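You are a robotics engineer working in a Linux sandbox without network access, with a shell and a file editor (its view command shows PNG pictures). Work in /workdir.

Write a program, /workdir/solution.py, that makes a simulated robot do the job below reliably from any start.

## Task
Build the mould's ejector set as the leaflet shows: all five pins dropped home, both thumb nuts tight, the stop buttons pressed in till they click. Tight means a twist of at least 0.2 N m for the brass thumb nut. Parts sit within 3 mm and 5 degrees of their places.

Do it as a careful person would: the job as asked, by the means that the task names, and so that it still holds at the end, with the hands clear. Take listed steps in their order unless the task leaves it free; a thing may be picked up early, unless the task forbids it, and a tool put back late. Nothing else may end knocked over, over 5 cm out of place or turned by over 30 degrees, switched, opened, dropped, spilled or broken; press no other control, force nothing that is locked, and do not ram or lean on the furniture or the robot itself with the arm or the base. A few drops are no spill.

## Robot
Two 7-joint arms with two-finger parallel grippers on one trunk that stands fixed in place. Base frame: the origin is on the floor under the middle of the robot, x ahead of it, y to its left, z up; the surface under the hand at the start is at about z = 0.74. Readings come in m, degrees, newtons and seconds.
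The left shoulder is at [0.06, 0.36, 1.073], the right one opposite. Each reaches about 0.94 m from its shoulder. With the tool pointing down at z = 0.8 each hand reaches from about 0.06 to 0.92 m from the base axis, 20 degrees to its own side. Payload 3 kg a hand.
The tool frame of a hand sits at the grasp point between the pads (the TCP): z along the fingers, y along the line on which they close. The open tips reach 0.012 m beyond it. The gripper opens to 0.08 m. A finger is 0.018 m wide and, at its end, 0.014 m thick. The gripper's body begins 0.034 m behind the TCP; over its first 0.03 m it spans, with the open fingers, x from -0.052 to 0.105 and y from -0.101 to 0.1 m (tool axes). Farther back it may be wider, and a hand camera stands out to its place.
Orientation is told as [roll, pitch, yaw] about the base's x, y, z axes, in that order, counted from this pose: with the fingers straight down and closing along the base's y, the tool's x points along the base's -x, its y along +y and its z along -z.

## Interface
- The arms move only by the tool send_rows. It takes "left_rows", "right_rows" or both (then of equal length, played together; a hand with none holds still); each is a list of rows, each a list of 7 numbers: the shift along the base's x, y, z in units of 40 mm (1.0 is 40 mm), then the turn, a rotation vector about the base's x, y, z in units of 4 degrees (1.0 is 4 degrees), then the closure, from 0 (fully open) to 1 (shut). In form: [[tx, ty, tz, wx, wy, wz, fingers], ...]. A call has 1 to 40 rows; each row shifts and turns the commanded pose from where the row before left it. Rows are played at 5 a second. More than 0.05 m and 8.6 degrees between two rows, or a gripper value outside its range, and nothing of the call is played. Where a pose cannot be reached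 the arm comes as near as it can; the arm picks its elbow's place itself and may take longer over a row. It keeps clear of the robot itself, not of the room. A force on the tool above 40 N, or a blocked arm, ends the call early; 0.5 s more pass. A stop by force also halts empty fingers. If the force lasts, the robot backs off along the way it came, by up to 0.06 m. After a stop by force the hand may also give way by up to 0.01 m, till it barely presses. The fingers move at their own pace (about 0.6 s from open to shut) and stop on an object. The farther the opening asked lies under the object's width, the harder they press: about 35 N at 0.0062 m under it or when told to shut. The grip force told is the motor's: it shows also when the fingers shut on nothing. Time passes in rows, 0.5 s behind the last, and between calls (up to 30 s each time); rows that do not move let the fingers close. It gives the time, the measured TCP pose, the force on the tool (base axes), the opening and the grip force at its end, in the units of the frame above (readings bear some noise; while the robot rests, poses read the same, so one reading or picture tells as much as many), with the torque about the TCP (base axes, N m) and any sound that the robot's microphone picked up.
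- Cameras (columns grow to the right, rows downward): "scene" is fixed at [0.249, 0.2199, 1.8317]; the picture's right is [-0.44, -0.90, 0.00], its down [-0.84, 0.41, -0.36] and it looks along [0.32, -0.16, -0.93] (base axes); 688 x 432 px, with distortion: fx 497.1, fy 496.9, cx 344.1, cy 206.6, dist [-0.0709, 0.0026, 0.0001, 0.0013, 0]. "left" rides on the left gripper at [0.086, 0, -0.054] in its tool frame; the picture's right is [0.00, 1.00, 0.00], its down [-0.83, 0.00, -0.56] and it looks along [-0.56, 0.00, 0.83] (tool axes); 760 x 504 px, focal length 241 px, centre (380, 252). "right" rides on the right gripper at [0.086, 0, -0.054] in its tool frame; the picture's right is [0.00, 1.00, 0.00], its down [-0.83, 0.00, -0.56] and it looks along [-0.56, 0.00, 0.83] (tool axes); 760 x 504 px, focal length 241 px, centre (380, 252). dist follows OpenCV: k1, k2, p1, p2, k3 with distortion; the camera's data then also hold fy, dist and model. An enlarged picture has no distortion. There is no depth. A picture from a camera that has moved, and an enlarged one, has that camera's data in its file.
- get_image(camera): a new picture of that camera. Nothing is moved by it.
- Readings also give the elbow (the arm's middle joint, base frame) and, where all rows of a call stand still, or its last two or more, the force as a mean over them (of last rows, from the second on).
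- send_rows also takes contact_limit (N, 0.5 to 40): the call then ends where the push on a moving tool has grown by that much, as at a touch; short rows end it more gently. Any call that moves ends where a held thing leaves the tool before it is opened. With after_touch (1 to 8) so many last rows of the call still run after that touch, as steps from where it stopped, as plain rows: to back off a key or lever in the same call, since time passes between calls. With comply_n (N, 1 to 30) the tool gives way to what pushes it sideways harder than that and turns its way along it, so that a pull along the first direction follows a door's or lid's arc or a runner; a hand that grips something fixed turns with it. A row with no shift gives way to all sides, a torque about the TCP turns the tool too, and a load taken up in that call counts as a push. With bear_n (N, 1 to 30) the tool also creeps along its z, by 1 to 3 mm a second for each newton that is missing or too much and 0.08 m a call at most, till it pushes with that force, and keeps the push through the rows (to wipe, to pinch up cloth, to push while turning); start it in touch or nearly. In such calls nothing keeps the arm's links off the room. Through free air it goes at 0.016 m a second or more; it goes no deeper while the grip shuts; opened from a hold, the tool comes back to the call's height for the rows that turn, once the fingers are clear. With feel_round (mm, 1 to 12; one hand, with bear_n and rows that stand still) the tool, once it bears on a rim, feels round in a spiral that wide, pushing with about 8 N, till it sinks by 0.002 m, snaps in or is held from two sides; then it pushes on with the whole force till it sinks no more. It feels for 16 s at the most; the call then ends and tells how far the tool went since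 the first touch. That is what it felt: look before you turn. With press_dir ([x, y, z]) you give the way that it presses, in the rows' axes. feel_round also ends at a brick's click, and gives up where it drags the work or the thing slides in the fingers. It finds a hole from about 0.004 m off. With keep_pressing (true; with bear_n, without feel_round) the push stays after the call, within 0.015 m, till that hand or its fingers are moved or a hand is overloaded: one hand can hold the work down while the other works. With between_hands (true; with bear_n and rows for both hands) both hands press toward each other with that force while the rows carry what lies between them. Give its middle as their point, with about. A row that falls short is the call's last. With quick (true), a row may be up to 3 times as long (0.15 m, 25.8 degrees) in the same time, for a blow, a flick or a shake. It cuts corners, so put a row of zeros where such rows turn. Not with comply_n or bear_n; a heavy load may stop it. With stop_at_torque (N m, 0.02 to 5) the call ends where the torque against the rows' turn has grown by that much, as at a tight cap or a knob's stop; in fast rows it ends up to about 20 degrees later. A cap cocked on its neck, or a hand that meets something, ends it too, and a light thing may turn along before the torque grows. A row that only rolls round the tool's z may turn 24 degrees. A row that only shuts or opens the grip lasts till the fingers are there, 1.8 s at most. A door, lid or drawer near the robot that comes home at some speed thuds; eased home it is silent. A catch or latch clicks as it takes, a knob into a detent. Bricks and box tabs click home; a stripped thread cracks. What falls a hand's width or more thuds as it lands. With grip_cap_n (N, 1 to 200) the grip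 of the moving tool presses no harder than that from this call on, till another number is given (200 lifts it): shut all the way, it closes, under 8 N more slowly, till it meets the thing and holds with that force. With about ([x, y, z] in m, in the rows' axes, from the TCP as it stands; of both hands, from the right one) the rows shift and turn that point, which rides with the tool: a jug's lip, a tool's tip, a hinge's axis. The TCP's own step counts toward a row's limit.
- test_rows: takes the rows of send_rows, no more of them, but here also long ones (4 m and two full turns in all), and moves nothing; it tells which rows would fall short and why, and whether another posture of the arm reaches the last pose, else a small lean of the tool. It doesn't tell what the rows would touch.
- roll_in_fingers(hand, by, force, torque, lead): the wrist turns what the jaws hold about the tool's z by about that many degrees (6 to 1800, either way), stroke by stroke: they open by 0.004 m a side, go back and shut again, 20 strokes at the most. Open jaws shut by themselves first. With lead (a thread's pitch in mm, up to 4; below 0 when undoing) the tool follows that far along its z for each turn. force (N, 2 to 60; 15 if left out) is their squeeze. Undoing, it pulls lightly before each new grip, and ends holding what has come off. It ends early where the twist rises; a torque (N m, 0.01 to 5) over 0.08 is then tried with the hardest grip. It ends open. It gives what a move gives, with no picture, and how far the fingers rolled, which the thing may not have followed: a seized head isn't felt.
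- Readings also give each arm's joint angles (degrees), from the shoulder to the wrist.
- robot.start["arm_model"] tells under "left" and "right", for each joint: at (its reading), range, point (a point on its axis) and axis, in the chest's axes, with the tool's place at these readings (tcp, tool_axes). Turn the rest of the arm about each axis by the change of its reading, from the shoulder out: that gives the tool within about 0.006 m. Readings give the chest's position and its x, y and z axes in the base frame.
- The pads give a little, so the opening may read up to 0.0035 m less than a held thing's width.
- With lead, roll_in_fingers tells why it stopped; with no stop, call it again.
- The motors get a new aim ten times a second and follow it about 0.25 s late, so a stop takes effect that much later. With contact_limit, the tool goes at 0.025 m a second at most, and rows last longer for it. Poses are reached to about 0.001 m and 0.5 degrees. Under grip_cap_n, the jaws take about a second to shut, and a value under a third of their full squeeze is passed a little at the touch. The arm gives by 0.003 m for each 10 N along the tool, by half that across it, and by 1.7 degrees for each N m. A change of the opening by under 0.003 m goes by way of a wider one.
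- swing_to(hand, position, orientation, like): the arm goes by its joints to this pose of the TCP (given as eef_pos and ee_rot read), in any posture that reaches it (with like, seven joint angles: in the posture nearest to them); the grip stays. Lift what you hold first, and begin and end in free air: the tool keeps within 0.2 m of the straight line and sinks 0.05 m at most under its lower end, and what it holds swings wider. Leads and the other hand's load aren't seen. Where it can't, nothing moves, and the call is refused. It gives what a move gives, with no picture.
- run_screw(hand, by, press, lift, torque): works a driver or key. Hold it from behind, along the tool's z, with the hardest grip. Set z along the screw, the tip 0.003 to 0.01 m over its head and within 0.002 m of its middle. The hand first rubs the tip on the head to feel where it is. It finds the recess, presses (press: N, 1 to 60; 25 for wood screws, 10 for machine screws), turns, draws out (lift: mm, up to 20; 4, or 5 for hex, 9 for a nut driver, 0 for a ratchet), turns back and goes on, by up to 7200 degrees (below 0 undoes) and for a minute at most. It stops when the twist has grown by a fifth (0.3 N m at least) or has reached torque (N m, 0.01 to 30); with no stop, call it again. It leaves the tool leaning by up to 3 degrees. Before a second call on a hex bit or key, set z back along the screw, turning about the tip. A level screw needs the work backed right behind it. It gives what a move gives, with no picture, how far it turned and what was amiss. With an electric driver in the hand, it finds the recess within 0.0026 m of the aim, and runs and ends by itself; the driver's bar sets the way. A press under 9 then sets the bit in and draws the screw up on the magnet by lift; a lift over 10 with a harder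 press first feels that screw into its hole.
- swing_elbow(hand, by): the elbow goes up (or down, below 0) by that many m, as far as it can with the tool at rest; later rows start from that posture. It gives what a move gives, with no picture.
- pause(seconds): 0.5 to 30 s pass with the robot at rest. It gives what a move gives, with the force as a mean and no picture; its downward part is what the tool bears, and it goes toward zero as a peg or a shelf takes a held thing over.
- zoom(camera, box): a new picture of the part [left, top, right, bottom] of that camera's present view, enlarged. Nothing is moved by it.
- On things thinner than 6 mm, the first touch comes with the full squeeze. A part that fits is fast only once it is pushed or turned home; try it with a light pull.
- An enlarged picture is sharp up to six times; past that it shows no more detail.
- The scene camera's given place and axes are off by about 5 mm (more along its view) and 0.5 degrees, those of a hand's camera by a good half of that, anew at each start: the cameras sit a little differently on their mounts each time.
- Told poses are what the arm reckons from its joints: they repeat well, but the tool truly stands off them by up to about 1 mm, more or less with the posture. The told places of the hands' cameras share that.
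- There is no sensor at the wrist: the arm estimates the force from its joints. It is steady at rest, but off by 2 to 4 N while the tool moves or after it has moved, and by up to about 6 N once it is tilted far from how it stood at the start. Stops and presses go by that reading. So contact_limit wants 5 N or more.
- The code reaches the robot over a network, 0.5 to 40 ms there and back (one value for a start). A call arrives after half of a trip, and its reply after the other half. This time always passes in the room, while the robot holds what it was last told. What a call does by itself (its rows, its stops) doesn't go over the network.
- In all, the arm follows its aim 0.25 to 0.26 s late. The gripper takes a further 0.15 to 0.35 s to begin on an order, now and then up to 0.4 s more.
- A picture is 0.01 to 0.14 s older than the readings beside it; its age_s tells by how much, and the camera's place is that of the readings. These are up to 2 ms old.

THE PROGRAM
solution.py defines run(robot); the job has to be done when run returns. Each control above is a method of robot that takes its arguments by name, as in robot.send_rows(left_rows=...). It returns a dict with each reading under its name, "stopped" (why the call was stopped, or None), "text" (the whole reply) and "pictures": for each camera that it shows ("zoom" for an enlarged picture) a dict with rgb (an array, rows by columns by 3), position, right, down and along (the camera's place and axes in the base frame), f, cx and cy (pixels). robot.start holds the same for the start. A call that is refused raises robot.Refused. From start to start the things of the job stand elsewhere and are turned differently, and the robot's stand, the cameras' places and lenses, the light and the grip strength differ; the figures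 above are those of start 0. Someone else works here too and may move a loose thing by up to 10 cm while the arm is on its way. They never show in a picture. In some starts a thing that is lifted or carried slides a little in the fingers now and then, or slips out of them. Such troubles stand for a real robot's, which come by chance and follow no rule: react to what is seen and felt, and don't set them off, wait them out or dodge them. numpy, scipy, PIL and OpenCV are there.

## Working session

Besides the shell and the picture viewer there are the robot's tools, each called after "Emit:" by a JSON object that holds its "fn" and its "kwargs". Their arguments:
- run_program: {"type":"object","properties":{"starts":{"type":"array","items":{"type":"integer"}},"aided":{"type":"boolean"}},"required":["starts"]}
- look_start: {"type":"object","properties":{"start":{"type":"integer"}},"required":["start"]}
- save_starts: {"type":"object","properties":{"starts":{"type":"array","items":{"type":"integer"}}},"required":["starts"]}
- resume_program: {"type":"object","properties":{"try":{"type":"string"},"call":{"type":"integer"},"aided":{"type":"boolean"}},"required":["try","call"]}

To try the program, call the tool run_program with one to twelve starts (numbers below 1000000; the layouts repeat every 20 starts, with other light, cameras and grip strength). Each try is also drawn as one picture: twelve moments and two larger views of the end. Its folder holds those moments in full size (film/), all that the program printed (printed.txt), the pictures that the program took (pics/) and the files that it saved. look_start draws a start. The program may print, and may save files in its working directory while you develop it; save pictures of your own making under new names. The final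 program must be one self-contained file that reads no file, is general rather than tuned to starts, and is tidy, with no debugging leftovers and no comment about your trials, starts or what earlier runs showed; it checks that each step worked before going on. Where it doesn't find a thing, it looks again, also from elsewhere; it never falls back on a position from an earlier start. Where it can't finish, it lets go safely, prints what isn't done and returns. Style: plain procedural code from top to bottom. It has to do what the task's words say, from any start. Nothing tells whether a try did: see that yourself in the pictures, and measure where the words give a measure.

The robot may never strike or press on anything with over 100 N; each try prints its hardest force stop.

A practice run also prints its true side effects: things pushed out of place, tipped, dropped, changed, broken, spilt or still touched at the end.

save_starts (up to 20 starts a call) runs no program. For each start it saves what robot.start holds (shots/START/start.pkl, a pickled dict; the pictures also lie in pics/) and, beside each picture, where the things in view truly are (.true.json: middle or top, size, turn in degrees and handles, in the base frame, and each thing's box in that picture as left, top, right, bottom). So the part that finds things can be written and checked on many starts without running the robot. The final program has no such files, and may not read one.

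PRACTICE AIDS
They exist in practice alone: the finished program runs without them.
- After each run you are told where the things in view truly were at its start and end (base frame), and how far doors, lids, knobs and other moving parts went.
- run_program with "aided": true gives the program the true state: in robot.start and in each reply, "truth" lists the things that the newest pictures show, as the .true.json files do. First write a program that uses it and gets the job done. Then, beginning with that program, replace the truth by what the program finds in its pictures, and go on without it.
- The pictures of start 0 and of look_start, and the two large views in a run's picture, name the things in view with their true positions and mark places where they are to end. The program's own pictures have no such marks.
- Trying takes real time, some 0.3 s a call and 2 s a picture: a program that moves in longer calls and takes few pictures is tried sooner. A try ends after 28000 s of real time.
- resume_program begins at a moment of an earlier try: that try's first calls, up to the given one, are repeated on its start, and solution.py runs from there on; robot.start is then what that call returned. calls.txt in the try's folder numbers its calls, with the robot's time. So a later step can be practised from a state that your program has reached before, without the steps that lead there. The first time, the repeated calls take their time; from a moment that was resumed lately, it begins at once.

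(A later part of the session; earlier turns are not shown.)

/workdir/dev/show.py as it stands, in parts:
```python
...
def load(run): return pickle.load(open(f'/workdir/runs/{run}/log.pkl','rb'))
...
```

```bash
cd /workdir; python3 - <<'E'
import pickle,numpy as np
for s in (1,2,3):
    L=pickle.load(open(f'runs/019_start{s}/log.pkl','rb')); W=L['wall']
    print(s,'from',round(W[0][2]%10000),'to',round(W[-1][3]%10000),{n:(sum(w[1]==n for w in W),round(sum(w[3]-w[2] for w in W if w[1]==n))) for n in {w[1] for w in W}})
E
grep -v "fit #.* rack" runs/019_start1/printed.txt | sed 's/the commanded pose.*//' | cut -c1-170 | head -150
```

```text
1 from 235 to 2000 {'roll_in_fingers': (8, 982), 'zoom': (69, 78), 'send_rows': (323, 672), 'get_image': (4, 6)}
2 from 238 to 1801 {'roll_in_fingers': (6, 702), 'zoom': (80, 85), 'send_rows': (345, 717), 'get_image': (16, 18)}
3 from 237 to 2035 {'roll_in_fingers': (8, 872), 'zoom': (75, 80), 'send_rows': (355, 774), 'get_image': (29, 29)}
survey #10 {'core': [(460, 77, -51)], 'rack': [(621, -175, -92)], 'red': [(680, 259, 84)], 'green': [(382, 324, 89)], 'rail': [(498, 390, -163), (702, 473, -140)], 'sprin
calibrate left [ -0.61  -0.34   0.31  -0.21   0.41   0.12 460.77  79.26 -51.14] rms 0.17 19
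calibrate right [ -0.52   0.36   1.4    0.39  -0.03   0.13 461.15  78.92 -51.07] rms 0.11 19
== spring (70, 0, 813.0)  #28 t=60
    fit #30 spring [-1.66  0.18  0.  ] [0. 0. 0.] share 0.75 [663.3  13.6 740. ] 0.1s
    fit #32 spring [-0.34 -0.8   0.  ] [0. 0. 0.] share 0.51 [662.9  12.8 740. ] 0.1s
   got #37 right [663.1  13.8 792.9  20.1   0.2   0.1] w 18.3
    fit #39 core [-0.66  0.68 -0.6 ] [ 0.   0.  -0.1] share 0.72 [461.3  79.9 739.4] 0.4s
    fit #40 spring held [-2.93  0.28  2.16] [ 0.   -0.95 -0.  ] share 0.53 [507.9  26.7 875.5] 0.1s
   short 0.3 True [-2.1, -0.1, 2.5]
== spring (-70, 0, 813.0)  #50 t=89
    fit #53 spring [0.37 1.27 0.  ] [0. 0. 0.] share 0.78 [611.9 119.3 740. ] 0.1s
    fit #55 spring [0.48 0.42 0.  ] [0. 0. 0.] share 0.53 [612.4 119.7 740. ] 0.1s
   got #60 left [ 611.6  119.7  791.9 -120.1   -0.2   -0.1] w 19.1
    fit #62 core [-0.34 -0.08  0.3 ] [0.   0.   0.03] share 0.75 [460.9  79.1 740.3] 0.3s
    fit #63 spring held [-0.71 -0.12  0.74] [0.   0.05 0.  ] share 0.46 [417.8 132.5 877.7] 0.0s
   short -0.2 True [0.4, 0.1, 0.0]
== red (0, 0, 843.0)  #73 t=126
    fit #75 red [-0.11  1.14  0.  ] [ 0.    0.   -0.17] share 0.75 [679.6 263.4 740. ] 0.3s
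    fit #77 red [-0.17  0.48  0.  ] [0.   0.   0.18] share 0.68 [679.1 263.3 740. ] 0.1s
   got #83 left [678.5 264.1 794.2  -6.5   0.2  -0.1] w 59.4
    fit #85 core [-0.61 -0.33 -0.48] [0.   0.   0.01] share 0.88 [460.5  79.2 739.5] 0.3s
    fit #87 red held [ 0.74 -0.05 -0.43] [-0.26 -0.02 -0.1 ] share 0.91 [459.9  79.1 878. ] 0.4s
   short 0.8 True [-0.1, 0.3, -3.8]
== pin (40, 17, 767.0)  #99 t=160
    fit #104 pin [ 0.   -0.81  0.  ] [0. 0. 0.] share 0.85 [ 647.  -101.6  746. ] 0.1s
   got #113 right [ 646.4 -101.4  867.5   38.4    0.4   -0.1] w 7.0
    fit #115 red [-0.21  1.04 -0.39] [0.   0.   0.01] share 0.88 [461.8  79.7 842.6] 0.2s
    fit #116 pin held [-2.69  0.35  1.38] [0.   1.26 0.  ] share 0.84 [500.9  59.1 865. ] 0.0s
   short 0.7 False [-1.9, 0.4, 2.4]
== pin (40, -17, 767.0)  #126 t=199
    fit #130 pin [-0.5 -0.8  0. ] [ 0.  0. -0.] share 0.80 [ 644.1 -201.2  746. ] 0.1s
   got #137 right [ 643.9 -201.7  867.2   38.2    0.3    0.2] w 7.0
    fit #139 red [-0.72  0.97 -0.61] [0.   0.   0.07] share 0.88 [461.5  80.1 842.4] 0.3s
    fit #140 pin held [-2.32  0.22  1.16] [-0.    0.84 -0.  ] share 0.90 [473.3  39.2 866.3] 0.1s
   short 0.3 False [-0.2, 1.2, 2.3]
== pin (-40, 17, 767.0)  #150 t=232
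    fit #154 pin [-0.65 -0.77  0.  ] [0. 0. 0.] share 0.85 [ 642.8 -251.2  746. ] 0.1s
   got #159 right [ 642.6 -251.4  866.8   68.3    0.     0.4] w 7.0
    fit #161 red [-0.72  0.84 -0.05] [ 0.    0.   -0.07] share 0.82 [461.4  80.  842.9] 0.3s
    fit #162 pin held [-1.9   0.12  1.39] [-0.    0.99  0.  ] share 0.93 [449.3 121.4 866.7] 0.0s
   short 0.5 False [1.1, 0.5, 0.7]
== pin (-40, -17, 767.0)  #172 t=263
    fit #176 pin [-0.24 -1.14  0.  ] [ 0.  0. -0.] share 0.77 [ 645.6 -151.2  746. ] 0.1s
   got #182 right [ 645.5 -150.8  867.6   68.3    0.     0.3] w 7.0
    fit #184 red [-0.17  1.13 -0.51] [ 0.    0.   -0.08] share 0.70 [461.9  79.8 842.5] 0.2s
    fit #185 pin held [-2.28  0.16  1.45] [-0.    1.06 -0.  ] share 0.98 [423.8  99.1 866.2] 0.0s
   short -0.5 False [0.5, 0.8, 1.0]
== sprue (0, 0, 767.0)  #190 t=290
    fit #194 sprue [-0.08 -0.78  0.  ] [ 0.  0. -0.] share 0.66 [ 596.7 -114.9  746. ] 0.1s
   got #204 right [ 595.8 -114.5  868.1    8.3    0.    -0.3] w 9.3
    fit #206 red [-0.83  0.4  -0.4 ] [ 0.    0.   -0.03] share 0.79 [460.9  79.8 842.6] 0.3s
    fit #207 sprue held [-1.49  0.48  0.71] [-0.    0.32 -0.  ] share 0.79 [460.3  79.9 866.1] 0.1s
   short -0.0 False [-0.1, -1.4, 0.5]
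== green (0, 0, 855.0)  #219 t=327
    fit #222 green [ 2.86 -0.26  0.  ] [ 0.    0.   -0.05] share 0.56 [382.1 321.2 740. ] 0.3s
    fit #224 green [-0.1   0.56  0.  ] [0.   0.   0.05] share 0.62 [381.6 321.1 740. ] 0.2s
   got #232 left [382.  320.7 779.6 -90.9   0.    0.1] w 53.6
    fit #234 red [-1.27  0.26  0.  ] [ 0.    0.   -0.02] share 0.57 [460.6  80.1 843. ] 0.3s
    fit #236 green held [ 0.27 -0.08 -0.54] [ 0.09 -0.23  0.07] share 0.91 [460.2  80.4 890. ] 0.4s
   short 0.6 True [0.3, 1.9, -2.9]
== nut (27, 0, 867.0)  #243 t=365
    fit #246 nut [0.11 0.7  0.  ] [0. 0. 0.] share 0.47 [ 504.2 -250.5  740. ] 0.1s
    fit #248 nut [ 1.87 -0.47  0.  ] [0. 0. 0.] share 0.50 [ 506.1 -251.   740. ] 0.1s
   got #254 right [ 505.9 -251.5  781.3   -0.2   -0.1    0.1] w 24.1
    fit #256 green [ 0.76  1.14 -0.1 ] [ 0.    0.   -0.08] share 0.78 [462.5  79.1 854.9] 0.3s
    fit #257 nut held [-2.14  0.38  1.91] [-0.    1.69 -0.  ] share 0.95 [480.6  58.4 888.3] 0.0s
   short -0.0 True [-1.8, 0.8, 1.6]
      #265 roll_in_fingers fingers rolled: 448.0 | strokes: 8
   roll [478.8  57.4 888.5  91.    0.1  -0.4] 448.0 None
      #266 roll_in_fingers fingers rolled: 538.0 | strokes: 8
   roll [478.4  57.6 887.1  93.7   0.2  -0.7] 538.0 None
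      #267 roll_in_fingers fingers rolled: 720.0 | strokes: 9
   roll [478.2  57.2 885.5 -86.5   0.    0.6] 720.0 None
      #268 roll_in_fingers fingers rolled: 296.0 | strokes: 9
   roll [478.4  57.5 885.2  38.1  -0.3  -0.6] 296.0 None
   twist 0.3 [ 0.6  0.   0.2 69.8  0.2  0.1] None [0.05, 0.2, 0.0]
   twist 0.3 [ 0.8  0.1  0.6 70.2  0.   0. ] None [-0.1, 0.36, -0.03]
      #298 send_rows stopped in row 17 (right hand): the torque grew by the amount asked; 
   twist 0.22 [ 0.1  0.3  0.2 32.7  0.  -0.3] stopped in row 17 (right hand): the torque grew by the amount asked; 
== nut (-27, 0, 867.0)  #303 t=711
    fit #305 nut [ 0.07 -0.23  0.  ] [0. 0. 0.] share 0.62 [383.1 -97.8 740. ] 0.1s
    fit #307 nut [0.13 1.33 0.  ] [0. 0. 0.] share 0.47 [383.2 -96.4 740. ] 0.1s
   got #312 right [383.4 -96.7 781.8  99.9   0.1   0.1] w 23.5
    fit #314 green [-0.6   0.26 -0.18] [0.   0.   0.08] share 0.72 [461.   79.6 854.8] 0.3s
    fit #315 nut held [-2.45  0.37  2.02] [-0.    1.86 -0.  ] share 0.94 [443.8 102.2 888.2] 0.1s
   short 0.4 True [-1.4, 0.2, 0.9]
      #323 roll_in_fingers fingers rolled: 387.0 | strokes: 10
   roll [444.9 100.1 889.9  12.4   0.4  -0.4] 387.0 None
      #324 roll_in_fingers fingers rolled: 821.0 | strokes: 8
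   roll [444.4  99.6 888.1 272.7   0.2  -0.8] 821.0 None
      #325 roll_in_fingers fingers rolled: 421.0 | strokes: 9
   roll [444.5  99.7 886.9  33.1   0.9   0.6] 421.0 None
      #326 roll_in_fingers fingers rolled: 536.0 | strokes: 7 | stopped: the twist at the wrist rose to the torque asked for
   roll [444.9 100.  885.5  91.7   0.5   1.3] 536.0 the twist at the wrist rose to the torque asked for
      #337 send_rows stopped in row 8 (right hand): the torque grew by the amount asked; 
   twist 0.3 [-0.4  0.1 -0.7 13.1  0.1  0.3] stopped in row 8 (right hand): the torque grew by the amount asked; 
== button (73, -16.5, 858.0)  #342 t=1010
    fit #346 button [-0.66 -1.47  0.  ] [ 0.  0. -0.] share 0.59 [ 594.3 -179.7  771. ] 0.1s
   got #351 right [ 594.6 -179.8  818.6  118.2    0.     0. ] w 14.8
    fit #353 green [-0.27  0.24  0.21] [0.   0.   0.14] share 0.55 [461.2  79.3 855.2] 0.3s
    fit #354 button held [-2.16  0.39  1.87] [-0.    0.03 -0.  ] share 0.93 [494.2  13.9 878.2] 0.0s
      #357 send_rows heard: snap | stopped in row 5 (right hand): the force on the tool changed by as much as was asked; 
   short -0.4 True [-0.1, 0.0, 2.8]
   press 12 [494.9  12.1 881.1  59.1   0.1   0.1] ['clock: 1031.9']
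   press 20 [494.9  12.1 881.   59.1   0.    0.1] ['clock: 1034.5']
   press 30 [494.9  12.1 880.9  59.1  -0.1   0. ] ['clock: 1037.0']
== button (-73, 16.5, 858.0)  #365 t=1043
    fit #369 button [-0.71 -0.78  0.  ] [ 0.  0. -0.] share 0.66 [ 593.2 -234.4  771. ] 0.1s
   got #374 right [ 593.5 -234.7  820.2   58.4    0.4    0. ] w 14.8
    fit #376 green [-0.3   0.32 -0.13] [0.   0.   0.08] share 0.96 [461.2  79.4 854.9] 0.2s
    fit #377 button held [-2.39  0.36  1.81] [ 0.   -0.04 -0.  ] share 0.86 [429.6 149.2 877.2] 0.0s
      #381 send_rows heard: snap | stopped in row 5 (right hand): the force on the tool changed by as much as was asked; 
   short 0.1 True [-1.1, -0.5, 3.9]
   press 12 [429.3 147.2 881.4  59.    0.1  -0.3] ['clock: 1066.8']
   press 20 [429.4 147.5 881.1  59.   -0.1  -0.3] ['clock: 1069.3']
   press 30 [429.6 148.2 880.9  59.   -0.3  -0.3] ['clock: 1071.9']
== rail (0, 55, 813.0)  #389 t=1078
    fit #392 rail [-0.06 -0.19  0.  ] [ 0.    0.   -0.06] share 0.78 [498.9 392.  740. ] 0.2s
    fit #394 rail [0.39 0.29 0.  ] [ 0.  0. -0.] share 0.81 [498.7 391.6 740. ] 0.1s
   got #400 left [498.4 391.9 825.9  17.4   0.   -0.1] w 18.0
      #402 send_rows stops so far: 1, the hardest at 40 N | stopped in row 6 (left hand): the force on the tool passed its limit at 40 N (the readings are from after the 
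      #403 send_rows stops so far: 1, the hardest at 40 N
Trying again: the left hand did not get to its place
Not done: the left hand did not get to its place
      #404 send_rows stops so far: 1, the hardest at 40 N
calls 404 cpu 30
```

```bash
cd /workdir; wc -l src/*.py dev/*.py; cat src/a_head.py src/b_hand.py
```

```text
  108 src/a_head.py
  242 src/b_hand.py
  418 src/c_see.py
  364 src/d_work.py
   66 src/z_dev.py
   68 dev/ba.py
   42 dev/ba2.py
   41 dev/ba3.py
   16 dev/hand.py
   48 dev/lay.py
   42 dev/lib0.py
   51 dev/lib1.py
   12 dev/mk.py
   16 dev/mont.py
   28 dev/show.py
   35 dev/t1.py
   34 dev/t2.py
 1631 total
"""Builds the mould's ejector set: springs, red plate, pins, green plate, nuts, buttons, rails.

Lengths are in millimetres and angles in degrees. A part's frame lies at the middle of its
underside as it stands in the finished set, with x along its length. A hand's pose is
(x, y, z, roll, pitch, yaw), with the yaw counted on past 180 degrees as the wrist turns.
"""
import itertools

import cv2
import numpy as np
from scipy.optimize import least_squares
from scipy.spatial.transform import Rotation

TABLE = 740.0
CORE_TOP = TABLE + 73
RED_TOP = CORE_TOP + 42
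GREEN_TOP = RED_TOP + 12
POST_TOP = CORE_TOP + 53
STUD_TOP = RED_TOP + 23
RACK_TOP = TABLE + 40

# Places on the core plate and on the pin block, in their own frames.
POSTS = [(70, 0), (-70, 0)]
STUDS = [(27, 0), (-27, 0)]
PIN_HOLES = [(40, 17), (40, -17), (-40, 17), (-40, -17)]
BUTTON_HOLES = [(73, -16.5), (-73, 16.5)]
RAIL_LINES = [(0, 55), (0, -55)]
DOWELS = [(55, 55), (-55, 55), (55, -55), (-55, -55)]
RACK_SLOTS = {"pin": [(-75, 25), (-25, 25), (25, 25), (75, 25)],
              "sprue": [(-60, -25)], "button": [(5, -25), (60, -25)]}

# Length, width and height of the things that lie on the table, and how many there are.
SIZE = {"core": (190, 132, 73), "rack": (200, 96, 40), "red": (170, 54, 12), "green": (170, 54, 12),
        "rail": (150, 18, 62), "spring": (20, 20, 30), "nut": (25, 25, 15),
        "pin": (14, 14, 88), "sprue": (16, 16, 88), "button": (16, 16, 18), "leaflet": (420, 193, 265)}
COUNT = {"core": 1, "rack": 1, "red": 1, "green": 1, "rail": 2, "spring": 2, "nut": 2}

ROUND = ("spring", "nut", "pin", "sprue", "button")

# The build in the leaflet's order: each part and where its frame ends up on the core plate.
STEPS = ([("spring", (x, y, CORE_TOP)) for x, y in POSTS] + [("red", (0, 0, RED_TOP - 12))]
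         + [("pin", (x, y, RED_TOP - 88)) for x, y in PIN_HOLES] + [("sprue", (0, 0, RED_TOP - 88))]
         + [("green", (0, 0, RED_TOP))] + [("nut", (x, y, GREEN_TOP)) for x, y in STUDS]
         + [("button", (x, y, GREEN_TOP - 9)) for x, y in BUTTON_HOLES]
         + [("rail", (x, y, CORE_TOP)) for x, y in RAIL_LINES])

# For each part: height of the grasp point over its frame, width held, opening to pick and to let go,
# the part that it is aimed by, and how far over its seat it first meets its guide and is let go.
HANDLING = {"spring": dict(height=28, width=20, wide=38, loose=30, guide="core", entry=53, drop=0),
            "red": dict(height=29, width=60, wide=78, loose=72, guide="core", entry=23, drop=0),
            "pin": dict(height=73.5, width=8, wide=26, loose=22, guide="red", entry=88, drop=30),
            "sprue": dict(height=73.5, width=10, wide=28, loose=23, guide="red", entry=88, drop=30),
            "green": dict(height=15, width=54, wide=76, loose=66, guide="red", entry=23, drop=0),
            "nut": dict(height=17, width=25, wide=42, loose=36, guide="green", entry=11, drop=6),
            "button": dict(height=23.5, width=16, wide=32, loose=26, guide="green", entry=9, drop=0),
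            "rail": dict(height=61, width=18, wide=40, loose=25, guide="core", entry=14, drop=0)}

HANDS = ("left", "right")
SIDE = {"left": 1, "right": -1}
DOWN = np.diag([-1.0, 1.0, -1.0, 1.0])
CAMERA_AT = np.array([86.0, 0.0, -54.0])
CAMERA_AXES = np.array([[0, 1, 0], [-0.8266, 0, -0.5628], [-0.5628, 0, 0.8266]])
LENS = {"f": 241.0, "cx": 380.0, "cy": 252.0}

world = {}


class Trouble(Exception):
    """A step cannot be finished."""


class Mishap(Exception):
    """One attempt at a step failed; it can be tried again."""


# ---------------------------------------------------------------- frames

def frame(x, y, z, yaw=0.0, pitch=0.0, roll=0.0):
    out = np.eye(4)
    out[:3, :3] = Rotation.from_euler("xyz", [roll, pitch, yaw], degrees=True).as_matrix()
    out[:3, 3] = x, y, z
    return out


def apply(pose, points):
    return np.asarray(points, float) @ pose[:3, :3].T + pose[:3, 3]


def inverse(pose):
    return np.linalg.inv(pose)


def heading(pose):
    return np.degrees(np.arctan2(pose[1, 0], pose[0, 0]))


def wrap(angle, period=360.0):
    return (angle + period / 2) % period - period / 2


def distance(a, b):
    return float(np.hypot(a[0] - b[0], a[1] - b[1]))


def corners(low, high):
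    return np.array(list(itertools.product(*zip(low, high))), float)


# ---------------------------------------------------------------- the hand and what is in its way

def hand_boxes(opening):
    """The hand as boxes in the tool's frame: pads, fingers, body, plug, camera and wrist."""
    half = opening / 2
    fingers = [(9, 14, -5, 12), (10.5, 19, -13, -5), (10.5, 25, -34, -13)]
    boxes = [((-x, min(s * half, s * (half + y)), z0), (x, max(s * half, s * (half + y)), z1))
             for x, y, z0, z1 in fingers for s in (-1, 1)]
    return boxes + [((-22, -103, -50), (22, 103, -34)), ((-27, -103, -70), (27, 103, -50)),
                    ((-32, -103, -125), (32, 103, -70)), ((-52, -18, -82), (-27, 18, -44)),
                    ((72, -16, -84), (112, 16, -46)), ((27, -16, -100), (72, 16, -60)),
                    ((-55, -55, -290), (55, 55, -105))]


def box_points(low, high, step):
    """Points on the surface of a box."""
    axes = [np.linspace(a, b, int(np.ceil((b - a) / step)) + 1) for a, b in zip(low, high)]
    grid = np.stack(np.meshgrid(*axes), -1).reshape(-1, 3)
    return grid[(np.isclose(grid, low) | np.isclose(grid, high)).any(1)]


def hand_points(opening):
    steps = [5] * 2 + [7] * 4 + [9, 18, 35, 10, 10, 20, 40]
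    return np.concatenate([box_points(*box, step) for box, step in zip(hand_boxes(opening), steps)])


def bounds(kind):
    length, width, height = SIZE[kind]
    return (-length / 2, -width / 2, 0), (length / 2, width / 2, height)


def columns(kind, pose):
    """A thing as upright columns: x, y, yaw, half length, half width, corner radius, top."""
    length, width, height = SIZE[kind]
    if pose[2, 2] < 0.95:
        body = apply(pose, corners(*bounds(kind)))
        middle, (a, b), yaw = cv2.minAreaRect(body[:, :2].astype(np.float32))
        return [(*middle, yaw, a / 2, b / 2, 0, body[:, 2].max())]
    parts = [(0, 0, 0, 0, length / 2, height) if kind in ROUND else (0, 0, length / 2, width / 2, 0, height)]
    if kind == "leaflet":
        parts = [(0, 0, 214, 102 * (1 - k / 10), 0, 27 * (k + 1)) for k in range(10)]
    if kind == "core":
        parts += [(x, y, 0, 0, 5, POST_TOP - TABLE) for x, y in POSTS] + [(x, y, 0, 0, 4, 87) for x, y in DOWELS]
    if kind == "red":
        parts += [(x, y, 0, 0, 3, 35) for x, y in STUDS]
    return [(*apply(pose, (x, y, 0))[:2], heading(pose), a, b, r, pose[2, 3] + top) for x, y, a, b, r, top in parts]


def loose(kind):
    """The poses of the parts of a kind that still wait to be built in."""
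    racked = [rack @ frame(x, y, 31 if kind == "button" else 6)
              for rack in world["things"]["rack"] for x, y in world["racked"].get(kind, [])]
    return world["things"].get(kind, []) + racked


def seat(place):
    return world["things"]["core"][0] @ frame(place[0], place[1], place[2] - TABLE)


def bodies():
    """Every thing known to be on the table or in the set, as (kind, pose)."""
    return ([(kind, pose) for kind in SIZE for pose in loose(kind)]
            + [(kind, seat(place)) for kind, place in world["built"]])


def obstacles(but=None):
    found = [(500, 0, 0, 2000, 2000, 0, TABLE)]
    for kind, pose in bodies():
        if but is None or not np.allclose(pose, but):
            found += columns(kind, pose)
    return np.array(found, float)


def gaps(points, blocks):
    """The least distance of the points from each column; below zero if they reach into it."""
    result = np.full(len(blocks), 99.0)
    reach = np.hypot(blocks[:, 3], blocks[:, 4]) + blocks[:, 5] + 30
    low, high = points.min(0), points.max(0)
    near = ((blocks[:, :2] > low[:2] - reach[:, None]) & (blocks[:, :2] < high[:2] + reach[:, None])).all(1)
    for i in np.flatnonzero(near & (blocks[:, 6] > low[2] - 30)):
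        x, y, yaw, a, b, radius, top = blocks[i]
        some = points[points[:, 2] < top + 30]
        cos, sin = np.cos(np.radians(yaw)), np.sin(np.radians(yaw))
        dx, dy = some[:, 0] - x, some[:, 1] - y
        u, v = abs(dx * cos + dy * sin) - a, abs(dy * cos - dx * sin) - b
        side = np.hypot(np.maximum(u, 0), np.maximum(v, 0)) + np.minimum(np.maximum(u, v), 0) - radius
        over = some[:, 2] - top
        result[i] = (np.hypot(np.maximum(side, 0), np.maximum(over, 0)) + np.minimum(np.maximum(side, over), 0)).min()
    return result


def middle_yaw(hand, point):
    """The yaw at which the last wrist joint is in the middle of its range."""
    return np.degrees(np.arctan2(point[1] - 360 * SIDE[hand], point[0] - 60)) - 45 * SIDE[hand]


def pose_of(hand, tool):
    roll, pitch, yaw = Rotation.from_matrix((tool @ DOWN)[:3, :3]).as_euler("xyz", degrees=True)
    middle = middle_yaw(hand, tool[:3, 3])
    return np.array([*tool[:3, 3], middle + wrap(yaw - middle), pitch, roll])


def tool_of(pose):
    return frame(*pose) @ DOWN


def strain(hand, tool):
    """A cost for how near the arm comes to the end of its reach or of its wrist's turn."""
    wrist = apply(tool, (0, 0, -207)) - (60, 360 * SIDE[hand], 1073)
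    along = wrist @ tool[:3, 2]
    stretch = np.hypot(np.sqrt(max(wrist @ wrist - along ** 2, 0)) - 88, along)
    twist = abs(pose_of(hand, tool)[3] - middle_yaw(hand, tool[:3, 3]))
    if stretch > 716 or twist > 145:
        return np.inf
    return (max(stretch - 660, 0) / 15) ** 2 + (max(twist - 100, 0) / 15) ** 2


def pose_cost(hand, tool, points, blocks):
    """A cost for a pose of the hand: infinite if it cannot be taken, small if there is room all round."""
    cost = strain(hand, tool)
    if cost < np.inf:
        room = gaps(apply(tool, points), blocks)
        cost = np.inf if room.min() < 1 else cost + (np.maximum(14 - room[1:], 0) ** 2).sum() / 6
    return cost


# ---------------------------------------------------------------- moving

def tool_now(hand):
    reading = world["reading"]
    roll, pitch, yaw = reading[hand + "_ee_rot"]
    return tool_of([*(1000 * np.array(reading[hand + "_eef_pos"])), yaw, pitch, roll])


def pose_now(hand):
    return pose_of(hand, tool_now(hand))


def opening_now(hand):
    return 1000 * world["reading"][hand + "_width"]


def rows_along(hand, poses, step, turn):
    """Rows that lead through the poses in straight lines, with a short rest at each."""
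    rows, closure = [], world["closure"][hand]
    for a, b in zip(poses, poses[1:]):
        count = int(np.ceil(max(np.linalg.norm(b[:3] - a[:3]) / step, abs(b[3:] - a[3:]).sum() / turn, 1e-3)))
        tools = [tool_of(a + (b - a) * k / count) for k in range(count + 1)]
        for last, tool in zip(tools, tools[1:]):
            spin = Rotation.from_matrix(tool[:3, :3] @ last[:3, :3].T).as_rotvec(degrees=True)
            rows.append([*((tool[:3, 3] - last[:3, 3]) / 40).tolist(), *(spin / 4).tolist(), closure])
        rows.append([0.0] * 6 + [closure])
    return rows


def play(hand, rows, **options):
    """Sends rows; says whether they ran to their end. A part that leaves the fingers is a mishap."""
    for first in range(0, len(rows), 40):
        reply = world["robot"].send_rows(**{hand + "_rows": rows[first:first + 40]}, **options)
        world["reading"] = reply
        held = world["held"]
        if held and held["hand"] == hand and ("left the tool" in reply["text"] or opening_now(hand) < held["width"] - 4):
            world["held"] = None
            raise Mishap("the %s slipped out of the fingers" % held["kind"])
        if reply["stopped"]:
            return False
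    return True


def stay(hand, count, **options):
    return play(hand, [[0.0] * 6 + [world["closure"][hand]]] * count, **options)


def glide(hand, *poses, step=36, turn=8, **options):
    return play(hand, rows_along(hand, [pose_now(hand), *poses], step, turn), **options)


def raised(pose, z):
    return np.array([pose[0], pose[1], z, *pose[3:]])


def set_opening(hand, opening):
    world["closure"][hand] = float(np.clip(1 - opening / 80, 0, 1))
    stay(hand, 1)
    stay(hand, 2)


def settle(hand, pose, tip=(0, 0, 0), within=0.3):
    """Nudges the hand until a point that rides with it is where this pose puts it."""
    for _ in range(5):
        now = pose_now(hand)
        miss = apply(tool_of(pose), tip) - apply(tool_now(hand), tip)
        if np.hypot(miss[0], miss[1]) < within:
            break
        glide(hand, now + [*(0.7 * miss), *(0.5 * (pose - now)[3:] * (abs(pose - now)[3:] > 0.3))])


def carried_points(hand):
    points = hand_points(max(opening_now(hand), 80 * (1 - world["closure"][hand])))
    held = world["held"]
    if held and held["hand"] == hand:
        points = np.r_[points, apply(held["grip"], box_points(*bounds(held["kind"]), 9))]
    return points


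def route(hand, start, goal):
    """Poses that lead up, across over everything in the way, and down to the goal."""
    points, blocks = carried_points(hand), obstacles()
    count = int(max(distance(start, goal) / 15, abs(goal - start)[3:].sum() / 8)) + 2
    for z in np.arange(max(start[2], goal[2]), 1300, 20):
        across = np.linspace(raised(start, z), raised(goal, z), count)
        need = np.minimum(14, 4 + np.minimum(np.arange(count), np.arange(count)[::-1]) * 4)
        if all(gaps(apply(tool_of(pose), points), blocks).min() >= least for pose, least in zip(across, need)):
            break
    return [pose for pose, wanted in ((raised(start, z), z > start[2] + 2), (raised(goal, z), z > goal[2] + 2), (goal, True))
            if wanted]


def travel(hand, goal):
    """Takes a hand through free air to a pose, once the other hand is out of its way."""
    if world["busy"] != hand:
        park(world["busy"])
        world["busy"] = hand
    for _ in range(3):
        glide(hand, *route(hand, pose_now(hand), goal))
        miss = abs(pose_now(hand) - goal)
        if miss[:3].max() < 4 and miss[3:].max() < 2:
            return
    raise Mishap("the %s hand did not get to its place" % hand)


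def park(hand):
    goal = np.array([430, 520 * SIDE[hand], 1080, 0, 0, 0], float)
    glide(hand, *route(hand, pose_now(hand), goal))


def in_reach(hand, *poses):
    """Asks the robot whether the hand can go through these poses from where it is."""
    rows = [row for row in rows_along(hand, [pose_now(hand), *poses], 150, 30) if any(row[:6])]
    return "fall short" not in world["robot"].test_rows(**{hand + "_rows": rows[:40]})["text"]
```

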